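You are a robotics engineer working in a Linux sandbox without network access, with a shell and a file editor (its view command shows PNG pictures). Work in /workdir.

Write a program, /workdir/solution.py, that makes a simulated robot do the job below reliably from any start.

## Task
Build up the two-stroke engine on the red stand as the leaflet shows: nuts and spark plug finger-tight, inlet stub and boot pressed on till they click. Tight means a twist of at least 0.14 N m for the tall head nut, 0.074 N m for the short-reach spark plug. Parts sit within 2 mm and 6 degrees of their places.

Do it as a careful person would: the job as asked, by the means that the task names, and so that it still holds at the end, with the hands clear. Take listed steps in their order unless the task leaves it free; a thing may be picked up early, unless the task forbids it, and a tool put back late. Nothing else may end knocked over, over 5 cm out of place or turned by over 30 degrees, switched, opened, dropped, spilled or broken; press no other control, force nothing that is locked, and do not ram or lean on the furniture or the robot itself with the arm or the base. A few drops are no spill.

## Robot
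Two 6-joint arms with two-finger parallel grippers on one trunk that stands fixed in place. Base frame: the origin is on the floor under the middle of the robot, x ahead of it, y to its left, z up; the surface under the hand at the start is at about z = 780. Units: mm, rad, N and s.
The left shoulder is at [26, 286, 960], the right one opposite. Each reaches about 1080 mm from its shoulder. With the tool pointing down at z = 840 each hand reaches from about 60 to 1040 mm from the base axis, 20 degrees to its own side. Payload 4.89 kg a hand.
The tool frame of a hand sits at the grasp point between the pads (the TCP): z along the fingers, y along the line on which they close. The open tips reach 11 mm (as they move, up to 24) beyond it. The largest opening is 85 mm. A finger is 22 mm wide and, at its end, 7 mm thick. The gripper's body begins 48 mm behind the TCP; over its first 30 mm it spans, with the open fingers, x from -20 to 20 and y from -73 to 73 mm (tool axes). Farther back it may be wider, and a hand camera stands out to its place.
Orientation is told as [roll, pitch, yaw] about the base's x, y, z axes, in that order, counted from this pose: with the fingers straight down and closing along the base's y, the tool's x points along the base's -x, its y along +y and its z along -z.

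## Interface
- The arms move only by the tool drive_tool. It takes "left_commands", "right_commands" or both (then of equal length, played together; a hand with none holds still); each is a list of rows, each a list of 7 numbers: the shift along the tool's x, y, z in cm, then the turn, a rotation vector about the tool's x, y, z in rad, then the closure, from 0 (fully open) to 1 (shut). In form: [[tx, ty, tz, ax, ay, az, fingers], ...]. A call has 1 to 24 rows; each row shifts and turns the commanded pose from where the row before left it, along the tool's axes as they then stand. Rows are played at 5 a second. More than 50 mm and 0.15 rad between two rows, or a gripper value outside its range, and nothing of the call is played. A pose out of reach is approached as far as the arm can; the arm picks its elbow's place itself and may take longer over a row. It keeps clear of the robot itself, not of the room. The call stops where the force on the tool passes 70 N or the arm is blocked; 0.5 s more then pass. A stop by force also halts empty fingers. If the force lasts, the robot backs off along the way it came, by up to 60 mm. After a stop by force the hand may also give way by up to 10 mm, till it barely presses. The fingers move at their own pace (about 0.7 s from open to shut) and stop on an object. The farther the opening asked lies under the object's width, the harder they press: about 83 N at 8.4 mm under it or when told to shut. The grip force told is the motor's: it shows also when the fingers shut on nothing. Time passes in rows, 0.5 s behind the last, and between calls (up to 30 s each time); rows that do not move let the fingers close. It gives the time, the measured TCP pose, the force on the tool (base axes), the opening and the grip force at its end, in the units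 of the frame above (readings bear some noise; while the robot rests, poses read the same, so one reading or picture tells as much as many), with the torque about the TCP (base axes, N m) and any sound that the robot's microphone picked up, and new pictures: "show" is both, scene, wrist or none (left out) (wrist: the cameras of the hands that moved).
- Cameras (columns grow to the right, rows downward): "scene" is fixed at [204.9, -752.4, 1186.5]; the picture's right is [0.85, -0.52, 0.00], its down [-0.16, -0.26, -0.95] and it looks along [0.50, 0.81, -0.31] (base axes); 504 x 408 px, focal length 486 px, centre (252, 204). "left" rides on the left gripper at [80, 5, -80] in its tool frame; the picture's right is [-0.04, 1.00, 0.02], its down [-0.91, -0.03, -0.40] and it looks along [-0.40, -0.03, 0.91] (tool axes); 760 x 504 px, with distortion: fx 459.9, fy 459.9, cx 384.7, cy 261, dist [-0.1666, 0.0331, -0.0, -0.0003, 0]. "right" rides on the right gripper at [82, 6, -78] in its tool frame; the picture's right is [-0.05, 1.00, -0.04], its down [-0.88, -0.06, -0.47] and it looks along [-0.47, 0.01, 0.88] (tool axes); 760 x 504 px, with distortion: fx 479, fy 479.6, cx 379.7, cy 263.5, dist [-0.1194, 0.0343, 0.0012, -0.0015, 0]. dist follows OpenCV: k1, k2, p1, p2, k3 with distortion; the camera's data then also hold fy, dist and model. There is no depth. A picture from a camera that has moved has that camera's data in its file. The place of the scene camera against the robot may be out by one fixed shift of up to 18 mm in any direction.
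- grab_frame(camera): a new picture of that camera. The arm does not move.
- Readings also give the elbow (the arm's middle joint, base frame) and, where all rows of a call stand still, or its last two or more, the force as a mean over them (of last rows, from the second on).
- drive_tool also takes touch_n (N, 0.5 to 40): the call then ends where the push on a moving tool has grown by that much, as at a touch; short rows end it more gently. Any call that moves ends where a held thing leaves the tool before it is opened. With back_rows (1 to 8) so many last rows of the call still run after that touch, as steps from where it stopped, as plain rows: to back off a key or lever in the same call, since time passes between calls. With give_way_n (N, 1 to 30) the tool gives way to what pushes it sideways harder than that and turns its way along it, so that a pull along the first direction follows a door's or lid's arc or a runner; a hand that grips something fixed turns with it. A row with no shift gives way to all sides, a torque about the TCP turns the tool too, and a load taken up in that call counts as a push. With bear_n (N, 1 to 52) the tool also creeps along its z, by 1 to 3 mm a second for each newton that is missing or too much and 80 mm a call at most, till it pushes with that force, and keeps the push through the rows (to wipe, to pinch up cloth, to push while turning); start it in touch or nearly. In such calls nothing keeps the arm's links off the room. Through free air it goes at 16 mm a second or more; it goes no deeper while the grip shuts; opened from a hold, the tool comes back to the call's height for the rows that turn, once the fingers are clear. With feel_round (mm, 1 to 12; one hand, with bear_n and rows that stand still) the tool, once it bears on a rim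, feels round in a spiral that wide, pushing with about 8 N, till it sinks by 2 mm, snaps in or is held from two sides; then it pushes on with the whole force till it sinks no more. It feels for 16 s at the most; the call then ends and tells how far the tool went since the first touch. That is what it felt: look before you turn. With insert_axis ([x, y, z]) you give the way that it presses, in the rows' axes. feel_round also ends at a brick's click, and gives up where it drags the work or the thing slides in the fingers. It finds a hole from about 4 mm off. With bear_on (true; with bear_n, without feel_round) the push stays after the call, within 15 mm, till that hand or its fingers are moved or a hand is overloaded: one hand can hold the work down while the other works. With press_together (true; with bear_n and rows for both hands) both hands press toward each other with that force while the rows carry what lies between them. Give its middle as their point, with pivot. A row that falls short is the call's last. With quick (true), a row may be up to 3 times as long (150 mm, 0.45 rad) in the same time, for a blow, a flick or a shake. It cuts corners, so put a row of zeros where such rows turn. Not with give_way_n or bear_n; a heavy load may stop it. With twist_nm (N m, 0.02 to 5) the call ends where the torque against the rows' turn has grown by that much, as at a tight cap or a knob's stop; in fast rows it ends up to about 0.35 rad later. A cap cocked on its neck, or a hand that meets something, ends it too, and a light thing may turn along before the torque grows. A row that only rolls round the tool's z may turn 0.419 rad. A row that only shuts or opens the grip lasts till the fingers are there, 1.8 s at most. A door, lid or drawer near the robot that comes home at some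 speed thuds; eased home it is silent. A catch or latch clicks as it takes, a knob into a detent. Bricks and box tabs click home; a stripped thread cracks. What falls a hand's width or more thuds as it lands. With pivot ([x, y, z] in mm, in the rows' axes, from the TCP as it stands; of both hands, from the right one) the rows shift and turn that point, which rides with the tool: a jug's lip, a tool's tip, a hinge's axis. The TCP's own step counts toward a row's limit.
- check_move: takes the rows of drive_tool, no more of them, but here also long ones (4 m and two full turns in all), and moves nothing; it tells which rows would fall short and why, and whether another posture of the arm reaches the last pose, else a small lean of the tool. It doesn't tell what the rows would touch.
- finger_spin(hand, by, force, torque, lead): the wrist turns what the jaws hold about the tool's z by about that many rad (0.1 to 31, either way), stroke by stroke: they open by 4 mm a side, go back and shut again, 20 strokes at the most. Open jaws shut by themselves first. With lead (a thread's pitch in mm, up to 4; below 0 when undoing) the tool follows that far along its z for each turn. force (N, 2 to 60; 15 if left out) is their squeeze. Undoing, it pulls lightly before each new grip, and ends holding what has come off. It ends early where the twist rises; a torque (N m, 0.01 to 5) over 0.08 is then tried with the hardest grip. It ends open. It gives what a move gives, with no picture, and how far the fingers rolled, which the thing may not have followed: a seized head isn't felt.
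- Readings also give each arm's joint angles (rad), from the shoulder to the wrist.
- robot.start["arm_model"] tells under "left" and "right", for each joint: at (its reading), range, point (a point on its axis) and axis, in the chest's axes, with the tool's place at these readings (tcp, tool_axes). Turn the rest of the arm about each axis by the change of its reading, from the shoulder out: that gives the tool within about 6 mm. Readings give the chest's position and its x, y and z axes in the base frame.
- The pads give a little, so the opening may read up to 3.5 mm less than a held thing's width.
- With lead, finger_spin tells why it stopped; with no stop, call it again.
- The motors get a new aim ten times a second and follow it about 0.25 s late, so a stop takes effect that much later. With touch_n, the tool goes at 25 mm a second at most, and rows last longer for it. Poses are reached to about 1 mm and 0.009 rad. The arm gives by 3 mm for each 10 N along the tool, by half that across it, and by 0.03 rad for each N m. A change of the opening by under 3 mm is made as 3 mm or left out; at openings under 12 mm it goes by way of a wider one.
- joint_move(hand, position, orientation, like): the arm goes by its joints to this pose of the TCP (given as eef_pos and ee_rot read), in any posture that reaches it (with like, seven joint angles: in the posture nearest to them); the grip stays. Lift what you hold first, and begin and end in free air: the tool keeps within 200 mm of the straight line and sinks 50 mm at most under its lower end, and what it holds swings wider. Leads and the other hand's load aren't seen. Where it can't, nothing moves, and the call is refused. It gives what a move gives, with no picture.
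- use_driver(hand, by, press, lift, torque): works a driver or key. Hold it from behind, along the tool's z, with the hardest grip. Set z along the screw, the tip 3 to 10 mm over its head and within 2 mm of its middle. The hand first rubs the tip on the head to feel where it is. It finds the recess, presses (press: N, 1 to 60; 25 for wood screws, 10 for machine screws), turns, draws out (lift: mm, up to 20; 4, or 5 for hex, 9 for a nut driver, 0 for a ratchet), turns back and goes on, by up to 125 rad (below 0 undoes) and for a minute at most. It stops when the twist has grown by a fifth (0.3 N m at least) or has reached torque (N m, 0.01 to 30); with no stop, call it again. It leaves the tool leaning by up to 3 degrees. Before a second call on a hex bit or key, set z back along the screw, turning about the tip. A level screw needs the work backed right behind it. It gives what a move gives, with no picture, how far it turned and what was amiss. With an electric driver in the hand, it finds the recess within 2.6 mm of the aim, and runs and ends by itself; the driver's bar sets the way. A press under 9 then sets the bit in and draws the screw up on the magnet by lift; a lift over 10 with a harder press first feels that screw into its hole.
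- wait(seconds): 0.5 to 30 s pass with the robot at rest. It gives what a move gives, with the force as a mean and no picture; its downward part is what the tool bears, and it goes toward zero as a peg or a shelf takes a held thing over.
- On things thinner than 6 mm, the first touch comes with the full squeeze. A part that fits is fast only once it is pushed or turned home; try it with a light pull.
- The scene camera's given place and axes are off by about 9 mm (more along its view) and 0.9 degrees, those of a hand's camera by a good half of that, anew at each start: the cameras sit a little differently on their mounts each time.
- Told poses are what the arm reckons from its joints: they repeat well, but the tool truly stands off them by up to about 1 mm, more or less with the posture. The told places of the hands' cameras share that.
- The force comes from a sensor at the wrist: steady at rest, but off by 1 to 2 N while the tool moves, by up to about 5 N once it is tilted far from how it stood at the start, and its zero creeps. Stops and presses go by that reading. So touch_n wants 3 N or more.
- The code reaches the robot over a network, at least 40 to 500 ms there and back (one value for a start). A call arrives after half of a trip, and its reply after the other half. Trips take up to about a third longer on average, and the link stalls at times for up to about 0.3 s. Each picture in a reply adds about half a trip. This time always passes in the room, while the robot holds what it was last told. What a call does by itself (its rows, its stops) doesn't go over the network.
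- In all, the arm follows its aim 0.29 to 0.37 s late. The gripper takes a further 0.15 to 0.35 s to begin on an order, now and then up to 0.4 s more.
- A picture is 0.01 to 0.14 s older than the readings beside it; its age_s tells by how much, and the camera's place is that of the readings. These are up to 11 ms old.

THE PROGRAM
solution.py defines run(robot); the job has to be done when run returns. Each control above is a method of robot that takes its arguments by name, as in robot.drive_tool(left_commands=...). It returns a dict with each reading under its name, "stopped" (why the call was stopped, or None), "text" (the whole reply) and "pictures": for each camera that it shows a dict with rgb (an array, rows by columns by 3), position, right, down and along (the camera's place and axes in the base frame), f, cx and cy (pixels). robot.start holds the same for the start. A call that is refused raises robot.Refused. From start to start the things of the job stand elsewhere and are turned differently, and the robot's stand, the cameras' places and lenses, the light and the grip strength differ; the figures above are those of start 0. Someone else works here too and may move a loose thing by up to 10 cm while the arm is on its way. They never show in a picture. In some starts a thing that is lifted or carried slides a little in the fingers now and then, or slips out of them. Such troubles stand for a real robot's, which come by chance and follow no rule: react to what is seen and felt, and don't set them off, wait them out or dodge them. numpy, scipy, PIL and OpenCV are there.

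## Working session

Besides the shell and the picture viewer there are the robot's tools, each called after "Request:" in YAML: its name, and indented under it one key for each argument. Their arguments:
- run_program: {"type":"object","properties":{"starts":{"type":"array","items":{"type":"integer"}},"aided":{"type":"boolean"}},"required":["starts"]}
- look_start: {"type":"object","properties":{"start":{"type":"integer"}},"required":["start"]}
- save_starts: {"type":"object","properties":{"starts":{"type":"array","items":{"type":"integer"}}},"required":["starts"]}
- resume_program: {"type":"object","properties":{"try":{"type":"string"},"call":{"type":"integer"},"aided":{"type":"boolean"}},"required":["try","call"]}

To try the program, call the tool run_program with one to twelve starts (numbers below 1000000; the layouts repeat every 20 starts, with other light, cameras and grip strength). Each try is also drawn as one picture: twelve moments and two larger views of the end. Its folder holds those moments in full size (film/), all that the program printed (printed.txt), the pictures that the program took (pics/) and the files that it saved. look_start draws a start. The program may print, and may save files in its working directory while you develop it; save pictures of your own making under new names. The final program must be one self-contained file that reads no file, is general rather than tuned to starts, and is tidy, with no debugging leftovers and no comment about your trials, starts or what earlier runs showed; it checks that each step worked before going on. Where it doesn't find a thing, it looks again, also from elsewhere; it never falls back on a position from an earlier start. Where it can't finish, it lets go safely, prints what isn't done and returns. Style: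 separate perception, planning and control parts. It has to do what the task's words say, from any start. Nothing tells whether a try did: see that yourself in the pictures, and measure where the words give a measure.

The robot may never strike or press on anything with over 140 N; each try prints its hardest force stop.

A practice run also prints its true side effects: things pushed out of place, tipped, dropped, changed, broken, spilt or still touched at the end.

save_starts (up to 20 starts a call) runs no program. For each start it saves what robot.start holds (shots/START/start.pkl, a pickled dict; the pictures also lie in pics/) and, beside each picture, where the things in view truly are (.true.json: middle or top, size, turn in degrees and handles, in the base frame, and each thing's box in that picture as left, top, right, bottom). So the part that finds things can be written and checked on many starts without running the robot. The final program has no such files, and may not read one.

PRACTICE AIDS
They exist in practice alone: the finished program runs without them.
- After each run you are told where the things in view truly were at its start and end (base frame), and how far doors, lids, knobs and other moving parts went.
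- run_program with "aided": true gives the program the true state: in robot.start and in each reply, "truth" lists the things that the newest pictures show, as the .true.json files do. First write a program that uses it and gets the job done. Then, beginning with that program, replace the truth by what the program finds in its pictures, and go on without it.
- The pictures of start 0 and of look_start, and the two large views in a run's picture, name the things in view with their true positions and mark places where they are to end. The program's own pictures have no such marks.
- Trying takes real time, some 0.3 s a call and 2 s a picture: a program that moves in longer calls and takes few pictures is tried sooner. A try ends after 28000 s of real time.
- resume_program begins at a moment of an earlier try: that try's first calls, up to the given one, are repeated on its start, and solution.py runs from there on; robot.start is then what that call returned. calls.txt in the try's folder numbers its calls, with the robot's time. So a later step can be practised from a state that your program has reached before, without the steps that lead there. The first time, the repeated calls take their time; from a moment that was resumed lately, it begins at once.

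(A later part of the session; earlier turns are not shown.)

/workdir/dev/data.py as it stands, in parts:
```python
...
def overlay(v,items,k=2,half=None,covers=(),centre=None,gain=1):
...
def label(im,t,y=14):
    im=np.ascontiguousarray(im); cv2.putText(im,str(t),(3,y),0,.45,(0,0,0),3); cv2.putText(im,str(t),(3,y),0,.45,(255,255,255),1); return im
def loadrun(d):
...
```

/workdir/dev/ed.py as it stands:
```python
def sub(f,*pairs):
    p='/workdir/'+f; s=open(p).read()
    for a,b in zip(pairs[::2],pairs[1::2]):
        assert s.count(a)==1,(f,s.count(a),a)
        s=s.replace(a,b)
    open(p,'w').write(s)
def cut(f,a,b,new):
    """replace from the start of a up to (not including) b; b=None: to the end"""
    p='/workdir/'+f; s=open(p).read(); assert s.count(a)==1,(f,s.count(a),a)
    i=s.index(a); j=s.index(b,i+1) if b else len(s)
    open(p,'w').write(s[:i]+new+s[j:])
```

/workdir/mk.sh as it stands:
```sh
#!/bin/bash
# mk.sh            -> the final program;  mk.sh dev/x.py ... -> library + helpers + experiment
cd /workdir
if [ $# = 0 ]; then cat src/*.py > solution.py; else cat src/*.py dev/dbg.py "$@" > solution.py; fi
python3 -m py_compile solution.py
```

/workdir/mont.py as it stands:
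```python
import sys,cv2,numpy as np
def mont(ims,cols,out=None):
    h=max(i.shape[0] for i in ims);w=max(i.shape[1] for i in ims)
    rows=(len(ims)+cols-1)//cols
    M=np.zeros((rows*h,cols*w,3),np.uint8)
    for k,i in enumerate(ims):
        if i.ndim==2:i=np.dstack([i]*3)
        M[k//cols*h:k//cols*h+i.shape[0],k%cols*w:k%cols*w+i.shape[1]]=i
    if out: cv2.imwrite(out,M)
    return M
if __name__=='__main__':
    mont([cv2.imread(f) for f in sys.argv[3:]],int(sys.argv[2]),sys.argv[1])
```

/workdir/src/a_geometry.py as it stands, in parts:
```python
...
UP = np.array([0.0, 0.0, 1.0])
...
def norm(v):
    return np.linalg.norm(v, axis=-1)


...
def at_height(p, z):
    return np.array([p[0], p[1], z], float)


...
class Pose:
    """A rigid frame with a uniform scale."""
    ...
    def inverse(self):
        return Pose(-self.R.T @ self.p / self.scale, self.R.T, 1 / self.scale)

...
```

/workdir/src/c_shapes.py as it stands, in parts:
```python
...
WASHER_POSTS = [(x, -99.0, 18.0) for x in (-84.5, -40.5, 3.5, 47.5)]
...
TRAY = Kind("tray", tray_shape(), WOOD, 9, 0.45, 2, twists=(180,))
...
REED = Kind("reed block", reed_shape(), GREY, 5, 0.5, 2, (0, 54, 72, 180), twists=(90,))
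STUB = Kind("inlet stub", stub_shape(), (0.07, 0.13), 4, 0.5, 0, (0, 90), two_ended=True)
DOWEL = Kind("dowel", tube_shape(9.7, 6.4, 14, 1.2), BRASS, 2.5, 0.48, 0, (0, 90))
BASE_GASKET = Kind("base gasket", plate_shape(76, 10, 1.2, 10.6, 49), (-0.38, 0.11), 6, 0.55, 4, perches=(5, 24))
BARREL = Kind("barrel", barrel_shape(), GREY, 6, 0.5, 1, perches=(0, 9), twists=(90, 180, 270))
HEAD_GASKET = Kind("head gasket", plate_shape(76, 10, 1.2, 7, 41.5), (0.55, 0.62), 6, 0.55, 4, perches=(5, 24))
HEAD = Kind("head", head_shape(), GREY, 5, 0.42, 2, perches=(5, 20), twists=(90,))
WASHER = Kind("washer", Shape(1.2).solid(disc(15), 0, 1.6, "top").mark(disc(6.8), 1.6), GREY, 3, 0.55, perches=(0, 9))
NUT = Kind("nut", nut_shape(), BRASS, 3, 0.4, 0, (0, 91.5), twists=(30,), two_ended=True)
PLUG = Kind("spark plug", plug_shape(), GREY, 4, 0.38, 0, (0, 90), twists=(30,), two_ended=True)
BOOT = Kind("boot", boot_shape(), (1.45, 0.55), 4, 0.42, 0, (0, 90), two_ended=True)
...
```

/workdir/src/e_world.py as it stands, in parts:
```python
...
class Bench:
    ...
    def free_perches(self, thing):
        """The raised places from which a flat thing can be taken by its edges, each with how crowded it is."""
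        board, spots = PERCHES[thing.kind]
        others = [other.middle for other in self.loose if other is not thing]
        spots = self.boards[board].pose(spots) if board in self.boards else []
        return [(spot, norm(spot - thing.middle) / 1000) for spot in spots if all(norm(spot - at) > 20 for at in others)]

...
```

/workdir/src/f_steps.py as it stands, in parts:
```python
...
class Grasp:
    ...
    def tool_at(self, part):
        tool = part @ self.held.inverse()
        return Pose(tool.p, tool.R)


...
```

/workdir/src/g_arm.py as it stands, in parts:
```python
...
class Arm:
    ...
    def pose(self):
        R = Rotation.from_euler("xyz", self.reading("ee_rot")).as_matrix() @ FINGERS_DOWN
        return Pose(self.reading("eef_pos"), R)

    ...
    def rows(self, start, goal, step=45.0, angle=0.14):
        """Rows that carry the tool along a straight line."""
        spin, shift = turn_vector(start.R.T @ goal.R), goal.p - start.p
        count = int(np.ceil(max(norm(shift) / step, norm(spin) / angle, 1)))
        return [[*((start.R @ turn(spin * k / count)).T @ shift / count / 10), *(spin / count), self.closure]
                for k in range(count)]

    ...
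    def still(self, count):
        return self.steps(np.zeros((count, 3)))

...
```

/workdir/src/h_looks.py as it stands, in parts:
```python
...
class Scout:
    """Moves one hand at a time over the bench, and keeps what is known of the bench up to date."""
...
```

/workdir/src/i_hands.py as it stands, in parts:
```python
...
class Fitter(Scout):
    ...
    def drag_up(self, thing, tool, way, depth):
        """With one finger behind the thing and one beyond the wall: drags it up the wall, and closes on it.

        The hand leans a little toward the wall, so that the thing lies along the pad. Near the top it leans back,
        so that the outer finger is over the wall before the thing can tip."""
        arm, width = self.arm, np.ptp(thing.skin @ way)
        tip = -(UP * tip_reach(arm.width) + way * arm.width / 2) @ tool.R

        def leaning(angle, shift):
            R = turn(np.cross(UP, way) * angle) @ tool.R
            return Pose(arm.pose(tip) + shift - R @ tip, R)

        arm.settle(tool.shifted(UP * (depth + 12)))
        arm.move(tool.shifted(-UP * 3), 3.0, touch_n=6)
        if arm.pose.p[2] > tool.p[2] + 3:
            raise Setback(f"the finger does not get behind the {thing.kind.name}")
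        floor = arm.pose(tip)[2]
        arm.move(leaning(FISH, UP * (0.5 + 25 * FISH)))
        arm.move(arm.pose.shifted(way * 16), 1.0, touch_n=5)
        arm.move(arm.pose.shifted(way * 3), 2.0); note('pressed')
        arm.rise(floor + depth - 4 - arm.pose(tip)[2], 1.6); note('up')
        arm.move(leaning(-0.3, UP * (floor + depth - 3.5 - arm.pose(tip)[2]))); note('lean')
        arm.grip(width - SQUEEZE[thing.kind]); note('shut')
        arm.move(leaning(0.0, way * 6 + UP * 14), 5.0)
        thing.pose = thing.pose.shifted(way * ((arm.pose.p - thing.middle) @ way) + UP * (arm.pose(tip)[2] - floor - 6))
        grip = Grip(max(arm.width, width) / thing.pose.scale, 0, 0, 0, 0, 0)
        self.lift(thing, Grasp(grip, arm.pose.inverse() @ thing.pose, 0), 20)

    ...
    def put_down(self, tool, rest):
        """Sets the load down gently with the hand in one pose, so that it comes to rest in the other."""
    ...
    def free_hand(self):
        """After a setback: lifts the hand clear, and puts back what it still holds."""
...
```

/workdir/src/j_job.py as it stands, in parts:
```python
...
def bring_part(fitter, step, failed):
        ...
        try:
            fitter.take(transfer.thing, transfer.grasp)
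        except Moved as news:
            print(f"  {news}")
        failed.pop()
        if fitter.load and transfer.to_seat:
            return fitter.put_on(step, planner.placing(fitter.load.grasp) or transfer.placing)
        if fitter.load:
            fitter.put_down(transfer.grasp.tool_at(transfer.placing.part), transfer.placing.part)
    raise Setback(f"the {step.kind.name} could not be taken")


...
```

```bash
cd /workdir && python3 - <<'E'
import re
s=open('src/i_hands.py').read()
s=re.sub(r"; note\('\w+'\)","",s).replace("leaning(FISH, UP * (0.5 + 25 * FISH))","leaning(0.07, UP * 2.2)")
open('src/i_hands.py','w').write(s)
E
grep -n 'FISH\|note(' src/i_hands.py; cat src/c_shapes.py | sed -n 95,307p
```

```text
        sight, centre, (middles, radii) = unit(eye - points), points.mean(0), self.balls
        off_sight = norm(np.cross(middles - centre, unit(eye - centre)))
        for normals, offsets in compress(self.planes, off_sight < radii + norm(points - centre).max()):
            rate = sight @ normals.T
            rate[np.abs(rate) < 1e-9] = 1e-9
            meet = (offsets + margin - points @ normals.T) / rate
            enter = np.where(rate < 0, meet, 0).max(1)
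            hidden |= np.maximum(enter, 0) < np.where(rate > 0, meet, np.inf).min(1)
        return hidden

    def outline_from(self, eye, most=2000):
        """Places and tangents of the edges that are visible from eye."""
        facing = np.einsum("nij,nj->ni", self.edges[:, 2:], eye - self.edges[:, 0]) > 0
        edges = self.edges[np.where(self.sharp, facing.any(1), facing[:, 0] != facing[:, 1])]
        edges = edges[np.linspace(0, len(edges) - 1, min(most, len(edges))).round().astype(int)]
        edges = edges[~self.hides(edges[:, 0], eye)]
        return edges[:, 0], edges[:, 1]

    def distance(self, points):
        """A lower bound of each point's distance from the body, below zero inside it."""
        return np.min([(points @ normals.T - offsets).max(-1) for normals, offsets in self.planes], 0)


STUDS = np.array([(-28.0, -28.0), (28.0, 28.0), (28.0, -28.0), (-28.0, 28.0)])   # dowels go on the first two
INLET = np.array([74.0, 0.0, 80.0])
BOARD_Z, DECK_Z, STUD_TOP_Z = 9.0, 92.0, 190.0
NEST = Pose(np.array([-72.0, 78.5, BOARD_Z]))                # the middle of the floor of the walled nest on the tray
NEST_ROOM, NEST_WALL, NEST_DEPTH = (13.25, 15.75), 6.5, 19.5   # half sizes inside; the low walls' thickness and height
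WASHER_POSTS = [(x, -99.0, 18.0) for x in (-84.5, -40.5, 3.5, 47.5)]
FACING_FRONT = Pose(np.zeros(3), turn([np.pi / 2, 0, 0]))


def crankcase_shape():
    shape = Shape(3.0, 130)
    shape.solid(slab(210, 150, 0, 14), 0, 12, "top")
    shape.solid(slab(82, 82, 13), 12, DECK_Z, "top").mark(disc(47.4), DECK_Z)
    shape.solid(disc(40), DECK_Z, 116.6, "top sides")
    shape.solid(slab(44, 50, 1, INLET[0]), 25, INLET[2], "top").mark(slab(25.5, 31.5, 1, INLET[0]), INLET[2])
    shape.solid(slab(160, 50, 0, 25), 25, 56, "")
    shape.solid(disc(56, 0, 45), -66, -41, "", FACING_FRONT).solid(disc(13, 0, 45), 41, 66, "", FACING_FRONT)
    for k, (x, y) in enumerate(STUDS):
        shape.solid(disc(5.6, x, y), DECK_Z, 174, "sides").solid(disc(6, x, y), 174, STUD_TOP_Z, "top sides")
        if k < 2:
            shape.mark(disc(10.3, x, y), DECK_Z)
    return shape


def plate_shape(side, radius, height, hole, bore, bevel=0.0):
    shape = Shape().solid(slab(side, side, radius), 0, height - bevel, "top").mark(disc(bore), height)
    for x, y in STUDS:
        shape.mark(disc(hole, x, y), height)
    return shape


def barrel_shape():
    shape = plate_shape(84, 13, 79, 10.3, 40.4, 1.1)
    shape.solid(disc(27, 0, 36.8), 42, 53.8, "top sides", FACING_FRONT).mark(disc(20.7, 0, 36.8), 53.8, 1, FACING_FRONT)
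    return shape.solid(slab(47, 12.5, 0, 0, 36.8), 50.5, 53.8, frame=FACING_FRONT)


def head_shape():
    shape = Shape().solid(slab(84, 84, 14), 0, 8, "top")
    for x, y in STUDS:
        shape.solid(disc(16.6, x, y), 8, 17.6, "top").mark(disc(7, x, y), 18)
    shape.solid(disc(23), 8, 11.2, "top").mark(disc(14.7), 11.2)
    fins = [(25, x, y) for x in (-29, 29) for y in (-14, -7, 0, 7, 14)]
    fins += [(29, 0, side * y) for side in (-1, 1) for y in (21, 28, 35, 40.6)]
    for length, x, y in fins:
        shape.solid(slab(length, 2, 0, x, y), 8, 23.6, "top")
    return shape


def reed_shape():
    shape = Shape().solid(slab(40, 46, 5), 25, 29, "top bottom")
    shape.solid(disc(21.7), 29, 40, "top sides").mark(disc(17), 40)
    wedge = np.array([(-2.0, 0.0), (2.0, 0.0), (12.0, 25.0), (-12.0, 25.0)])
    return shape.solid(wedge, -15, 15, frame=FACING_FRONT)


def tube_shape(outer, inner, height, spacing):
    return Shape(spacing).solid(disc(outer), 0, height).mark(disc(inner), height).mark(disc(inner), 0, -1)


def nut_shape():
    shape = Shape(1.2).solid(disc(13.7), 0, 1.3).solid(disc(12, sides=6), 1.3, 19.6, "top sides")
    return shape.mark(disc(6), 20).mark(disc(7.6), 0, -1)


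def plug_shape():
    shape = Shape(1.2).solid(disc(13.6), 0, 10.3, "sides bottom").solid(disc(19.2), 10.3, 18, "sides bottom")
    shape.solid(disc(20.6, sides=6), 18, 26).solid(disc(12.4), 26, 52, "sides")
    return shape.solid(disc(12.4), 52, 54, "sides", taper=0.55).solid(disc(6), 54, 61, "top sides")


def boot_shape():
    shape = Shape().solid(disc(20.6), 0, 26, "sides bottom").mark(disc(13), 0, -1)
    shape.solid(disc(20.6), 26, 29, "sides", taper=0.87).solid(disc(18), 29, 42, "sides")
    return shape.solid(disc(18), 42, 44, "top sides", taper=0.83)


def stub_shape():
    return tube_shape(30.6, 22.4, 32, 2.0).solid(disc(30.7), 19.7, 27.1, "top bottom")


def tray_shape():
    """The board for the small parts, with its posts, pegs and nests."""
    shape = Shape(3.0, 120).solid(slab(229, 259), 0, BOARD_Z, "top")
    for x, y, top in WASHER_POSTS:
        shape.solid(disc(11, x, y), BOARD_Z, top, "").solid(disc(4.5, x, -51.5), BOARD_Z, 16.5, "")
    for diameter, x, y, top in [(4, -84.5, -2, 15), (4, -40.5, -2, 15), (10, 73.5, 20, 18.5), (18, 0, 78, 14),
                                (24.5, 74, 88, 21.5)]:
        shape.solid(disc(diameter, x, y), BOARD_Z, top, "top")
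    for side in (-1, 1):
        shape.solid(slab(NEST_WALL, 39.5, 0, side * 16.5, 0), 0, 26.5, "top", NEST)
        shape.solid(slab(26.5, NEST_WALL, 0, 0, side * 19), 0, NEST_DEPTH, "top", NEST)
    return shape


def rack_shape():
    """The board for the large parts. The origin is under the base gasket, and x points away from the head gasket."""
    shape = Shape(3.0, 120).solid(slab(260, 283, 0, -70, 76.5), 0, BOARD_Z, "top")
    return shape.solid(slab(28, 84), BOARD_Z, 24, "").solid(slab(24, 84, 0, -135), BOARD_Z, 24, "")


@dataclass(eq=False)
class Kind:
    """What the things of one sort look like, and how they may be found."""
    name: str
    shape: Shape
    tint: tuple                 # redness and yellowness
    step: float                 # how finely it has to be searched for
    sure: float                 # score from which it counts as found
    folds: int = 0              # into how many like sectors it parts round its axis; 0 if it is round
    tilts: tuple = (0,)         # degrees from upright at which it can rest
    perches: tuple = (0,)       # heights over the ground at which it rests
    twists: tuple = ()          # degrees round its axis that leave it looking nearly the same
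    two_ended: bool = False     # whether it looks nearly the same end for end

    @cached_property
    def height(self):
        return self.shape.skin[:, 2].max()

    @cached_property
    def radius(self):
        return norm(self.shape.skin[:, :2]).max()

    @property
    def middle(self):
        return UP * self.height / 2


GREY, BRASS, WOOD = (0.02, 0.06), (0.2, 0.62), (0.2, 0.42)
CRANKCASE = Kind("crankcase", crankcase_shape(), GREY, 9, 0.5, 1)
TRAY = Kind("tray", tray_shape(), WOOD, 9, 0.45, 2, twists=(180,))
RACK = Kind("rack", rack_shape(), WOOD, 9, 0.45, 1)
REED = Kind("reed block", reed_shape(), GREY, 5, 0.5, 2, (0, 54, 72, 180), twists=(90,))
STUB = Kind("inlet stub", stub_shape(), (0.07, 0.13), 4, 0.5, 0, (0, 90), two_ended=True)
DOWEL = Kind("dowel", tube_shape(9.7, 6.4, 14, 1.2), BRASS, 2.5, 0.48, 0, (0, 90))
BASE_GASKET = Kind("base gasket", plate_shape(76, 10, 1.2, 10.6, 49), (-0.38, 0.11), 6, 0.55, 4, perches=(5, 24))
BARREL = Kind("barrel", barrel_shape(), GREY, 6, 0.5, 1, perches=(0, 9), twists=(90, 180, 270))
HEAD_GASKET = Kind("head gasket", plate_shape(76, 10, 1.2, 7, 41.5), (0.55, 0.62), 6, 0.55, 4, perches=(5, 24))
HEAD = Kind("head", head_shape(), GREY, 5, 0.42, 2, perches=(5, 20), twists=(90,))
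WASHER = Kind("washer", Shape(1.2).solid(disc(15), 0, 1.6, "top").mark(disc(6.8), 1.6), GREY, 3, 0.55, perches=(0, 9))
NUT = Kind("nut", nut_shape(), BRASS, 3, 0.4, 0, (0, 91.5), twists=(30,), two_ended=True)
PLUG = Kind("spark plug", plug_shape(), GREY, 4, 0.38, 0, (0, 90), twists=(30,), two_ended=True)
BOOT = Kind("boot", boot_shape(), (1.45, 0.55), 4, 0.42, 0, (0, 90), two_ended=True)
PERCHES = {WASHER: (TRAY, WASHER_POSTS), BASE_GASKET: (RACK, [(0, 0, 24)]), HEAD_GASKET: (RACK, [(-135, 0, 24)])}


@dataclass(eq=False)
class Thing:
    kind: Kind
    pose: Pose
    score: float = 0.0          # how well the pictures bear it out

    @property
    def middle(self):
        return self.pose(self.kind.middle)

    @property
    def skin(self):
        return self.pose(self.kind.shape.skin)

    @property
    def sureness(self):
        return self.score / self.kind.sure


OPEN = 85.0


def tip_reach(width):
    """How far the fingertips stand out beyond the TCP at this opening."""
    return np.interp(width, [0, 8, 15, 30, 50, 70, 85], [23.8, 24.2, 24.2, 23.4, 20.7, 16.2, 10.6])


def finger_boxes(width):
    """The finger on the tool's +y side, as boxes of (half width, y from, y to, z from, z to)."""
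    face, tip = width / 2, tip_reach(width)
    return [(11, face, face + 7.5, tip - 38, tip), (8, face + 7, face + 14, tip - 38, tip - 4),
            (14, face + 3, face + 31, tip - 62, tip - 38), (20, 0, face + 31, -78, -48)]


def mask_hand(view, tool, width):
    """Marks the part of the picture that the fingers cover."""
    for half, near, far, back, tip in finger_boxes(width)[:3]:
        corners = np.array([(x, y, z) for x in (-half, half) for y in (near, far) for z in (back, tip)])
        for side in (1, -1):
            pixels = view.project(tool(corners * [1, side, 1]))
            cv2.fillConvexPoly(view.free, cv2.convexHull(pixels.round().astype(np.int32)), 0)
    view.free = cv2.erode(view.free, np.ones((7, 7)))
```

```bash
cd /workdir && cat dev/sh.py dev/at.py dev/st.sh dev/odd.sh; ls runs | tr '\n' ' '; dev/st.sh 026_start113 9 40 150
```

```text
# sh.py RUN i j k ... [half=130 k=2 cols=5 raw=1 full=1]: crops of logged pictures with the fits drawn -> v/a.png
from data import *
o=dict(half=130,k=2,cols=5,raw=0,full=0,gain=1); ims=[]
for a in sys.argv[1:]:
    if '=' in a: o[a.split('=')[0]]=eval(a.split('=')[1])
for a in sys.argv[1:]:
    if '=' in a: continue
    if 'start' in a: G=loadrun(a); nm=a.split('start')[1]; continue
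    v=G(int(a)); it=[(k,p) for t,k,p,s in v.fits if k!='engine']
    c=np.mean([p(KINDS[k].middle) for k,p in it],0) if it else v.pose([0,0,150])
    im=overlay(v,[] if o['raw'] else it,o['k'],None if o['full'] else o['half'],centre=c,gain=o['gain'])
    ims.append(label(im,'s%s #%s '%(nm,a)+' '.join('%s %.2f'%(t,s) for t,k,p,s in v.fits[:2] if k!='engine')))
while len(ims)%min(o['cols'],len(ims)): ims.append(ims[0]*0)
cv2.imwrite('/workdir/v/a.png',np.vstack([np.hstack(ims[i:i+o['cols']]) for i in range(0,len(ims),o['cols'])]))
# at.py RUN x,y,z i j k ... : raw crops round a point
from data import *
ims=[]
for a in sys.argv[1:]:
    if 'start' in a: G=loadrun(a); nm=a[9:]
    elif ',' in a: c=np.array(eval(a),float)
    else:
        v=G(int(a)); ims.append(label(overlay(v,[(k,p) for t,k,p,s in v.fits if k!='engine'],2,100,centre=c),nm+' #'+a))
while len(ims)%min(6,len(ims)): ims.append(ims[0]*0)
cv2.imwrite('/workdir/v/a.png',np.vstack([np.hstack(ims[i:i+6]) for i in range(0,len(ims),6)]))
#!/bin/bash
# st.sh RUN step [lines]: the log of one step
awk '/^STEP/{on=($2=='$2')} on' /workdir/runs/$1/printed.txt | sed 's/^ *//; s/  */ /g' | cut -c1-${4:-125} | head -${3:-40}
#!/bin/bash
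# the non-routine lines of runs
for d in /workdir/runs/$1; do echo "== $(basename $d)"; awk '/^STEP/{s=$2} /^  [a-zA-Z]/&&!/^  (engine|cal|search|exhaust|File)/||/thud|crack|DETOUR|^Stopped|Error|left the tool|fe[0-9]/{sub(/^ +/,""); print s": "substr($0,1,'${2:-80}')}' $d/printed.txt | uniq -c | head -${3:-30} | sed 's/^ *1 //'; done
003_start0 004_start0 005_start0 005_start1 005_start2 005_start3 006_start10 006_start11 006_start12 006_start13 006_start14 006_start15 006_start4 006_start5 006_start6 006_start7 006_start8 006_start9 007_start16 007_start17 007_start18 007_start19 008_start0 009_start0 010_start0 011_start0 012_start0 013_start0 014_start0 015_start0 016_start0 017_start0 018_start0 019_start0 020_start2 020_start3 021_start0 021_start1 021_start10 021_start2 021_start3 021_start4 021_start5 021_start6 021_start7 021_start8 022_start7 023_start12 023_start17 024_start0 024_start17 024_start6 024_start9 025_start0 025_start6 025_start9 026_start0 026_start101 026_start107 026_start111 026_start113 026_start114 026_start115 026_start116 026_start117 026_start118 026_start119 026_start9 027_start1009 027_start120 027_start122 027_start123 027_start124 027_start125 027_start126 027_start131 027_start135 027_start29 027_start49 027_start9 028_start1009 028_start109 028_start29 028_start49 028_start69 028_start89 028_start9 029_start29 029_start49 029_start69 029_start9 030_start29 030_start49 030_start69 030_start9 031_start49 031_start69 031_start89 031_start9 032_start1009 032_start109 032_start29 032_start49 032_start69 032_start89 032_start9 STEP 9 washer t 708 call 317 real 1383
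plan seat [ 338. -206. 790.] 1.2/0.3 a0.00 h0 p2 s0 open 8.0 fall 7.9
again #70 0.74 [-0.44 -0.1 0. ] 0 deg
719 to4 d[-0.2 0. -6.9] F[-0.4 0. 0.9] Tz0.01 w22.0/0 
hand #71 0.61 [-0.35 -0.04 -0. ] [ 0. -0. -0.3] w13.7/53
hand #72 0.56 [0.31 0.12 0. ] [-0. 0. 0.9] w13.7/53
follow 0.53 [0.1 0. 0. ] -0.14
732 to4.5 d[ 0. -0.3 -5.6] F[-0.9 -0.6 4.5] Tz0.02 w13.7/52 
lower aim [-0.09 -0.3 ] left 8.2 meets 10.7 fall 8.3
hand #73 0.53 [ 0.04 0.06 -0. ] [-0. 0. 0.7] w13.7/52
follow 0.57 [-0.01 -0.07 0. ] -0.07
seat #75 0.66 [0.17 0.13 0.04] y0.8 t0.0
washer: on
```

```bash
cd /workdir/dev && python3 - <<'E'
from data import *
G=loadrun('026_start113'); ims=[]
for i,c in ((70,(338,-206,790)),(71,(338,-206,790)),(76,(338,-206,790)),(9,(338,-206,790))):
    v=G(i); ims.append(label(overlay(v,[],5,45,centre=np.array(c,float)),str(i)))
print([i.shape for i in ims])
cv2.imwrite('/workdir/v/a.png',cv2.resize(np.hstack(ims),None,fx=1600/sum(i.shape[1] for i in ims),fy=1600/sum(i.shape[1] for i in ims)))
E
grep -n "def overlay" -A16 data.py base.py | head -30
```

```text
[(90, 90, 3), (90, 90, 3), (90, 90, 3), (90, 90, 3)]
data.py:35:def overlay(v,items,k=2,half=None,covers=(),centre=None,gain=1):
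data.py-36-    im=cv2.resize(v.rgb[:,:,::-1],None,fx=k,fy=k,interpolation=cv2.INTER_CUBIC); allp=[]
data.py-37-    if gain!=1: im=cv2.convertScaleAbs(im,alpha=gain)
data.py-38-    for sh,po in items:
data.py-39-        sh=SHAPES[sh] if isinstance(sh,str) else sh
data.py-40-        _,px,n=visible_edges(sh,po,v,covers); allp.append(v.project(po(sh.edges[:,0].mean(0))))
data.py-41-        if not len(px): continue
data.py-42-        o,c=edge_offsets(v,px,n,2.)
data.py-43-        for p,g in zip(px,c*np.exp(-.5*o*o/.81)): cv2.circle(im,tuple(np.round(((p+.5)*k-.5)*8).astype(int)),7,(0,255,0) if g>.4 else (255,0,255),-1,cv2.LINE_AA,3)
data.py-44-    if half:
data.py-45-        c=(np.mean(allp,0) if centre is None else v.project(centre))*k
data.py-46-        im=cv2.warpAffine(im,np.array([[1,0,round(half-c[0])],[0,1,round(half-c[1])]],float),(2*half,2*half))
data.py-47-    return im
data.py-48-def label(im,t,y=14):
data.py-49-    im=np.ascontiguousarray(im); cv2.putText(im,str(t),(3,y),0,.45,(0,0,0),3); cv2.putText(im,str(t),(3,y),0,.45,(255,255,255),1); return im
data.py-50-def loadrun(d):
data.py-51-    d=glob.glob(f'/workdir/runs/{d}')[0]
```

```bash
cd /workdir/dev && python3 - <<'E'
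from data import *
G=loadrun('026_start113'); ims=[]
for i,c in ((70,(338,-206,790)),(71,(338,-206,790)),(76,(338,-206,790)),(9,(338,-206,790))):
    v=G(i); ims.append(label(overlay(v,[],5,200,centre=np.array(c,float)),str(i)))
    print(i,np.linalg.norm(v.pose.p-c)/v.focal[0]/5, (v.pose.p-c)/np.linalg.norm(v.pose.p-c))
cv2.imwrite('/workdir/v/a.png',np.hstack(ims))
E
```

```text
70 0.059951812833196116 [-0.55 -0.11  0.83]
71 0.06089254389570277 [-0.54 -0.11  0.83]
76 0.05974367588820265 [-0.53  0.13  0.84]
9 0.12230850014499865 [-0.25 -0.17  0.95]
```

View /workdir/v/a.png

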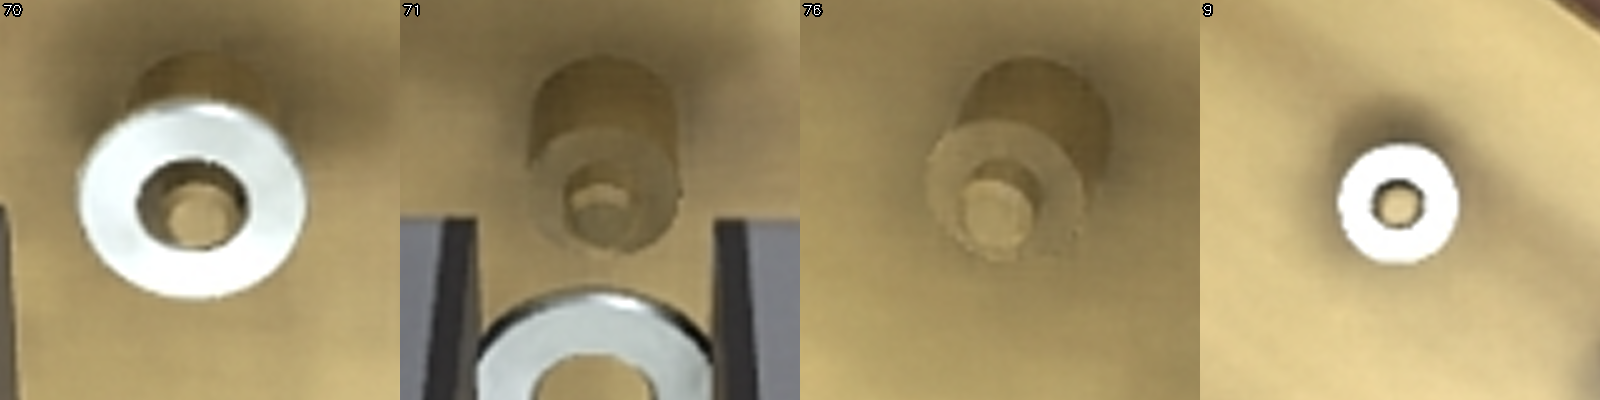

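```bash
cd /workdir/dev && sed -n 50,75p data.py; python3 - <<'E'
from data import *
import pickle
ims=[]
for d in sorted(glob.glob('/workdir/runs/02[67]_start1??')):
    L=pickle.load(open(d+'/log.pkl','rb')); s=L['states'][0]; P=lambda t:Pose(np.array(t[0]),np.array(t[1]),t[2])
    tray=P(dict(s['boards'])['tray'])
    w=np.array(sorted([tuple(tray.inverse()(P(p).p)) for n,p in s['loose'] if n=='washer']))
    print(d[-3:],'%.3f %.3f'%(tray.scale,s['engine'][2]),w.round(1).tolist())
    if len(ims)<8:
        G=loadrun(d.split('/')[-1]); ims.append(label(overlay(G(8),[],5,150,centre=tray([73.5,20,18])),d[-3:]))
cv2.imwrite('/workdir/v/a.png',np.vstack([np.hstack(ims[:4]),np.hstack(ims[4:])]))
E
```

```text
def loadrun(d):
    d=glob.glob(f'/workdir/runs/{d}')[0]
    L=pickle.load(open(d+'/log.pkl','rb')); fs=[f for f in glob.glob(d+'/pics/*.png') if 'scene' not in f and '/000_' not in f]
    fs.sort(key=lambda f:int(os.path.basename(f).split('_')[0]))
    M={'left':Mount(),'right':Mount()}
    for k,t in L['mounts'].items(): M[k].error=Pose(*t)
    def get(i):
        e,f=L['log'][i],fs[i]; assert e['side'] in f
        v=runview(f[:-4],M[e['side']]); v.side=e['side']; v.tool=Pose(*e['tool']); v.width=e['width']; v.e=e; v.file=f; v.i=i
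        v.fits=[(t,k,Pose(*p),sc) for t,k,p,sc in e['fits']]
        mask_hand(v,v.tool,v.width); return v
    get.L=L; get.n=len(L['log']); get.dir=d
    return get
def benchof(get,k):
    R=get.L['states'][k]; b=Bench(Pose(*R['engine'])); b.fitted={STEPS[i]:Pose(*p) for i,p in R['fitted']}
    b.boards={KINDS[n]:Thing(KINDS[n],Pose(*p)) for n,p in R['boards']}; b.loose=[Thing(KINDS[n],Pose(*p),.6) for n,p in R['loose']]; return b
101 0.942 0.942 [[-84.0, -99.8, 18.0], [-40.0, -99.8, 18.0], [3.9, -99.8, 18.0], [47.9, -98.9, 18.0]]
107 0.978 0.978 [[-83.8, -100.2, 18.0], [-39.7, -99.6, 18.0], [3.9, -99.9, 18.0], [48.1, -99.7, 18.0]]
111 0.961 0.961 [[-84.1, -99.7, 18.0], [-40.1, -99.7, 18.0], [4.5, -99.4, 18.0], [48.2, -99.7, 18.0]]
113 0.924 0.924 [[-84.1, -99.9, 18.0], [-40.4, -99.2, 18.0], [3.7, -100.3, 18.0], [48.1, -99.8, 18.0]]
114 0.957 0.957 [[-83.2, -99.2, 18.0], [-40.0, -99.8, 18.0], [4.2, -99.9, 18.0], [48.0, -99.9, 18.0]]
115 0.985 0.985 [[-83.4, -100.0, 18.0], [-39.9, -99.8, 18.0], [5.0, -100.0, 18.0], [47.4, -100.7, 18.0]]
116 1.020 1.020 [[-84.8, -100.7, 18.0], [-40.3, -99.8, 18.0], [3.7, -99.9, 18.0], [47.7, -99.6, 18.0]]
117 1.017 1.017 [[-84.0, -100.2, 18.0], [-39.9, -100.1, 18.0], [4.0, -100.2, 18.0], [48.6, -100.3, 18.0]]
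118 1.006 1.006 [[-84.5, -99.1, 18.0], [-40.2, -99.8, 18.0], [3.9, -99.9, 18.0], [47.9, -99.9, 18.0]]
119 0.975 0.975 [[-84.3, -99.7, 18.0], [-41.2, -99.7, 18.0], [3.7, -99.8, 18.0], [47.5, -99.5, 18.0]]
120 0.946 0.946 [[-84.0, -99.7, 18.0], [-39.6, -100.3, 18.0], [4.7, -99.6, 18.0], [47.5, -100.3, 18.0]]
122 1.068 1.068 [[-84.1, -99.7, 18.0], [-39.9, -99.6, 18.0], [3.3, -99.3, 18.0], [47.3, -99.8, 18.0]]
123 0.940 0.940 [[-84.3, -99.7, 18.0], [-39.5, -99.6, 18.0], [4.0, -100.0, 18.0], [48.0, -100.0, 18.0]]
124 1.045 1.045 [[-84.1, -99.7, 18.0], [-40.0, -99.8, 18.0], [3.7, -99.7, 18.0], [47.8, -99.7, 18.0]]
125 0.938 0.938 [[-84.1, -99.2, 18.0], [-40.2, -100.0, 18.0], [3.4, -99.9, 18.0], [47.8, -100.1, 18.0]]
126 0.941 0.941 [[-84.4, -99.7, 18.0], [-40.7, -99.8, 18.0], [3.7, -99.9, 18.0], [47.9, -99.8, 18.0]]
131 0.959 0.959 [[-84.3, -99.7, 18.0], [-40.2, -99.8, 18.0], [4.3, -99.6, 18.0], [48.1, -99.8, 18.0]]
135 0.986 0.986 [[-83.7, -100.1, 18.0], [-40.3, -99.7, 18.0], [4.4, -100.1, 18.0], [47.5, -100.5, 18.0]]
```

View /workdir/v/a.png

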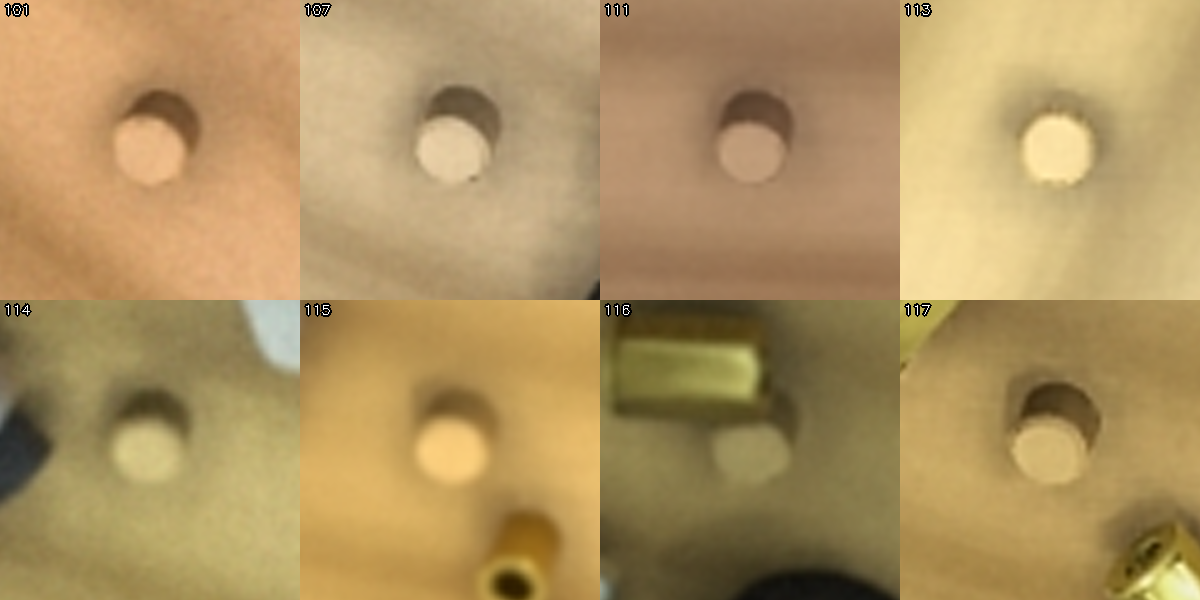

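```bash
cd /workdir && python3 - <<'E'
import sys; sys.path.insert(0,'dev')
from ed import *
sub('src/c_shapes.py',"WASHER_POSTS = [(x, -99.0, 18.0) for x in (-84.5, -40.5, 3.5, 47.5)]","WASHER_POSTS = [(x, -99.8, 18.0) for x in (-84.0, -40.0, 4.0, 48.0)]\nFLAT_PEG = (73.5, 20.0, 18.5)",
 """[(4, -84.5, -2, 15), (4, -40.5, -2, 15), (10, 73.5, 20, 18.5), (18, 0, 78, 14),
                                (24.5, 74, 88, 21.5)]:""","""[(4, -84.5, -2, 15), (4, -40.5, -2, 15), (10, *FLAT_PEG), (18, 0, 78, 14), (24.5, 74, 88, 21.5)]:""",
 "WASHER: (TRAY, WASHER_POSTS)","WASHER: (TRAY, [FLAT_PEG, *WASHER_POSTS])")
sub('src/e_world.py','''can be taken by its edges, each with how crowded it is."""''','''can be taken by its edges, each with what it costs."""''',
 "return [(spot, norm(spot - thing.middle) / 1000) for spot in spots if all(","return [(spot, min(k, 1.5)) for k, spot in enumerate(spots) if all(")
sub('src/j_job.py',"fitter.put_down(transfer.grasp.tool_at(","fitter.put_down(fitter.load.grasp.tool_at(")
E
cat > dev/x3.py <<'E'

# experiment: forced drops; the nuts are put on but not run down
STOP_AT=99
PDROP=(.25,.25,.3,.3,.5,.25,.5,.3,.35,.35,.35,.35,.3,.3,.3,.3,.5,.5)
def true(n): print('    TRUE',[(t['name'][:4],t['centre'],t['foot_top_z']) for t in STATE.get('truth') or [] if t['name'].startswith(n)])
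DROP={}
_drv=Arm.drive
def drive(a,rows,**k):
    f=STATE['f']; st=STATE.get('step')
    if f.load and not k and len(rows)>8 and DROP.get(st) and max(norm(np.array(rows)[:,:3]))>1.2:
        n=int(DROP.pop(st)*len(rows)); rows=[list(r) for r in rows[:n+3]]
        for r in rows[n:]: r[6]=max(0,1-(f.load.grasp.width+5)/85)
        _drv(a,rows); _drv(a,a.still(4)); print('  FORCED DROP',f.load.thing.kind.name,a.pose.p.round(),'engine',f.bench.engine.inverse()(a.pose.p).round()); a.emptied=True
        return 'the held thing left the tool'
    return _drv(a,rows,**k)
Arm.drive=drive
_co=carry_out
TN={REED:'reed',STUB:'rubb',DOWEL:'holl',BASE_GASKET:'gree',BARREL:'finn',HEAD_GASKET:'copp',HEAD:'cyli',WASHER:'head w',NUT:'tall',PLUG:'shor',BOOT:'spar'}
def carry_out(f,st):
    try: _co(f,st)
    except Unfinished as e:
        if 'dev stop' in str(e) or st.kind in (BARREL,HEAD,PLUG): true(TN[st.kind]); raise
        print('  GIVEN UP',e); true(TN[st.kind]); f.free_hand(); f.astray=None
_haunts=Scout.haunts; Scout.haunts=lambda s,k:_haunts(s,k)[:4]
_screw=Fitter.screw_home; Fitter.screw_home=lambda f,st,h:None if st.kind is NUT else _screw(f,st,h)
_insp=Scout.inspect
def inspect(f,st,e):
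    o=_insp(f,st,e)
    return replace(o,p=at_height(o.p,0)) if o is not None and st.kind is NUT else o
Scout.inspect=inspect
_main=_run
def _run(robot):
    rng=np.random.default_rng(int(sum(robot.start["left_eef_pos"])*10))
    for k,p in enumerate(PDROP):
        if rng.random()<p: DROP[k]=rng.uniform(.15,.9)
    return _main(robot)
E
./mk.sh dev/x3.py
```

```text
(no output)
```

Request:
run_program:
  starts: [140,141,142,143,144,145,146,148,150,151,155,158]
  aided: true

```text
start 140: the program ran to its end; ended at 1419 s after 685 calls; force stops 0; side effects: none; picture: runs/033_start140/film.png
truly, at the start (base frame, mm): reed valve block middle [718.0, -296.0, 807.0], turned 49.0 degrees; green base gasket middle [505.0, 196.0, 805.0], turned -84.0 degrees; finned cylinder barrel middle [694.0, 203.0, 827.0], turned 115.0 degrees; copper head gasket middle [492.0, 323.0, 805.0], turned -73.0 degrees; cylinder head middle [610.0, 332.0, 812.0], turned -160.0 degrees; hollow dowel middle [523.0, -208.0, 795.0], turned -127.0 degrees; head washer middle [541.0, -138.0, 798.0], turned 108.0 degrees; hollow dowel middle [731.0, -113.0, 795.0], turned -176.0 degrees; head washer middle [544.0, -180.0, 798.0], turned 67.0 degrees; head washer middle [547.0, -222.0, 798.0], turned 98.0 degrees; head washer middle [549.0, -262.0, 798.0], turned 91.0 degrees; rubber inlet stub middle [614.0, -338.0, 795.0], turned 27.0 degrees; tall head nut middle [668.0, -314.0, 794.0], turned -6.0 degrees; tall head nut middle [607.0, -119.0, 795.0], turned -170.0 degrees; tall head nut middle [754.0, -249.0, 795.0], turned -152.0 degrees; tall head nut middle [665.0, -173.0, 795.0], turned -114.0 degrees
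truly, at the end (base frame, mm): reed valve block middle [646.0, -35.0, 851.0], turned 100.0 degrees; finned cylinder barrel middle [629.0, 33.0, 905.0], turned 99.0 degrees; copper head gasket middle [634.0, 34.0, 943.0], turned -81.0 degrees; cylinder head middle [672.0, 168.0, 800.0], turned -178.0 degrees; head washer middle [541.0, -138.0, 798.0], turned 108.0 degrees; head washer middle [544.0, -180.0, 798.0], turned 67.0 degrees; head washer middle [547.0, -222.0, 798.0], turned 98.0 degrees; head washer middle [549.0, -262.0, 798.0], turned 91.0 degrees; rubber inlet stub middle [646.0, -35.0, 874.0], turned 115.0 degrees; tall head nut middle [668.0, -314.0, 794.0], turned -6.0 degrees; tall head nut middle [607.0, -119.0, 795.0], turned -170.0 degrees; tall head nut middle [754.0, -249.0, 795.0], turned -152.0 degrees; tall head nut middle [665.0, -129.0, 795.0], turned 80.0 degrees; short-reach spark plug middle [555.0, -322.0, 798.0], turned 47.0 degrees; spark plug boot middle [681.0, -218.0, 798.0], turned -171.0 degrees
 0.16 27.54] y-0.3 t0.3
  search he18
  search 
  search he9
  search he7
  search he13
    TRUE [('cyli', [672.0, 168.0, 800.0], [779.0, 820.0])]
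Stopped: the head is not found. Not done: head gasket, head, washer, washer, washer, washer, nut, nut, nut, nut, spark plug, boot.
                                                                                                                                                                                                                                                                                                                                                                                                                                                                                                                                                                                                                                                                                                                                                                                                                                                                                                                                                                                                                                                                                                                                                                                                                                                                                                                                                                                                                                                                                                                                                                                                                                                                                                                                                                                                                                                                                                                                                                                                                                                                                                                                                                                                                                                                                        
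END real 2964 step 7

start 141: the program ran to its end; ended at 2181 s after 923 calls; force stops 0; side effects: te spark on the floor; te washer1 is still touched; picture: runs/033_start141/film.png
truly, at the start (base frame, mm): reed valve block middle [552.0, -225.0, 811.0], turned -59.0 degrees; green base gasket middle [341.0, 286.0, 807.0], turned -82.0 degrees; finned cylinder barrel middle [517.0, 318.0, 830.0], turned -86.0 degrees; copper head gasket middle [325.0, 398.0, 806.0], turned -84.0 degrees; cylinder head middle [452.0, 417.0, 813.0], turned -82.0 degrees; hollow dowel middle [403.0, -214.0, 799.0], turned -170.0 degrees; head washer middle [373.0, -40.0, 802.0], turned -101.0 degrees; hollow dowel middle [399.0, -118.0, 799.0], turned -106.0 degrees; head washer middle [370.0, -82.0, 802.0], turned -79.0 degrees; head washer middle [368.0, -123.0, 802.0], turned -89.0 degrees; head washer middle [366.0, -164.0, 802.0], turned -74.0 degrees; rubber inlet stub middle [353.0, -56.0, 807.0], turned 102.0 degrees; tall head nut middle [505.0, -254.0, 790.0], turned 133.0 degrees; tall head nut middle [436.0, -203.0, 799.0], turned 41.0 degrees; tall head nut middle [336.0, -272.0, 790.0], turned -51.0 degrees; tall head nut middle [500.0, -108.0, 799.0], turned -163.0 degrees
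truly, at the end (base frame, mm): reed valve block middle [490.0, 61.0, 855.0], turned 96.0 degrees; finned cylinder barrel middle [477.0, 130.0, 897.0], turned -84.0 degrees; cylinder head middle [483.0, 130.0, 945.0], turned 96.0 degrees; rubber inlet stub middle [490.0, 61.0, 878.0], turned 150.0 degrees; tall head nut middle [459.0, 101.0, 969.0], turned 5.0 degrees; tall head nut middle [459.0, 77.0, 801.0], turned 62.0 degrees; tall head nut middle [454.0, 154.0, 969.0], turned -130.0 degrees; tall head nut middle [511.0, 106.0, 969.0], turned 169.0 degrees; short-reach spark plug middle [378.0, -224.0, 14.0], turned -69.0 degrees; spark plug boot middle [432.0, -133.0, 802.0], turned 108.0 degrees
 ] -0.15
    seat #237 0.18 [-0.05  0.58  3.96] y34.2 t0.2
  search sp27
  search sp32
  search sp23
  search sp18
  search sp13
    TRUE [('shor', [378.0, -224.0, 14.0], [4.0, 23.0])]
Stopped: the spark plug is not found. Not done: head gasket, washer, nut, spark plug, boot.
                                                                                                                                                                                                                                                                                                                                                                                                                                                                                                                                                                                                                                                                                                                                                                                                                                                                                                                                                                                                                                                                                                                                                                                                                                                                                                                                                                                                                                                               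                                                                                                                                                                                                                                                                                                                                                                                                                                                                                                                                                                                                                                                                                                                                                                                                                         
END real 3858 step 16

start 142: the program ran to its end; ended at 1475 s after 808 calls; force stops 0; side effects: none; picture: runs/033_start142/film.png
truly, at the start (base frame, mm): reed valve block middle [484.0, -212.0, 817.0], turned -2.0 degrees; green base gasket middle [404.0, 149.0, 809.0], turned -88.0 degrees; finned cylinder barrel middle [543.0, 155.0, 837.0], turned -88.0 degrees; copper head gasket middle [399.0, 279.0, 809.0], turned -58.0 degrees; cylinder head middle [553.0, 284.0, 817.0], turned -125.0 degrees; hollow dowel middle [504.0, -394.0, 803.0], turned 127.0 degrees; head washer middle [395.0, -225.0, 806.0], turned 78.0 degrees; hollow dowel middle [583.0, -401.0, 803.0], turned -56.0 degrees; head washer middle [399.0, -272.0, 806.0], turned -63.0 degrees; head washer middle [403.0, -318.0, 806.0], turned -92.0 degrees; head washer middle [406.0, -365.0, 806.0], turned -86.0 degrees; rubber inlet stub middle [457.0, -403.0, 813.0], turned -166.0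 degrees; tall head nut middle [538.0, -301.0, 803.0], turned 19.0 degrees; tall head nut middle [385.0, -318.0, 803.0], turned 58.0 degrees; tall head nut middle [549.0, -370.0, 803.0], turned -113.0 degrees; tall head nut middle [535.0, -207.0, 803.0], turned -91.0 degrees
truly, at the end (base frame, mm): reed valve block middle [476.0, -122.0, 866.0], turned 93.0 degrees; finned cylinder barrel middle [465.0, -43.0, 914.0], turned -88.0 degrees; cylinder head middle [472.0, -43.0, 970.0], turned 94.0 degrees; head washer middle [500.0, -11.0, 978.0], turned -12.0 degrees; head washer middle [440.0, -15.0, 978.0], turned -48.0 degrees; head washer middle [443.0, -74.0, 978.0], turned -69.0 degrees; head washer middle [503.0, -71.0, 978.0], turned -41.0 degrees; rubber inlet stub middle [476.0, -122.0, 893.0], turned -62.0 degrees; tall head nut middle [440.0, -14.0, 997.0], turned -71.0 degrees; tall head nut middle [500.0, -12.0, 997.0], turned -178.0 degrees; tall head nut middle [443.0, -74.0, 997.0], turned -178.0 degrees; tall head nut middle [503.0, -71.0, 997.0], turned -133.0 degrees; short-reach spark plug middle [472.0, -43.0, 991.0], turned 95.0 degrees; spark plug boot middle [472.0, -43.0, 1020.0], turned -152.0 degrees
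9 19.7] Tz-0.01 w0.0/66  
      1458 be38 d[-0.1 -0.2 -0.2] F[-1.4 -0.3 38. ] Tz-0.03 w0.0/66  
      1460 be52 d[-0.4  0.  -1.1] F[-4.7 -4.1 53.1] Tz-0.02 w0.0/66  heard: snap
    follow 0.49 [ 0.05  0.26 -0.  ] 0.11
    seat #171 0.78 [ 0.12  0.27 -0.48] y-0.2 t0.1
boot: on
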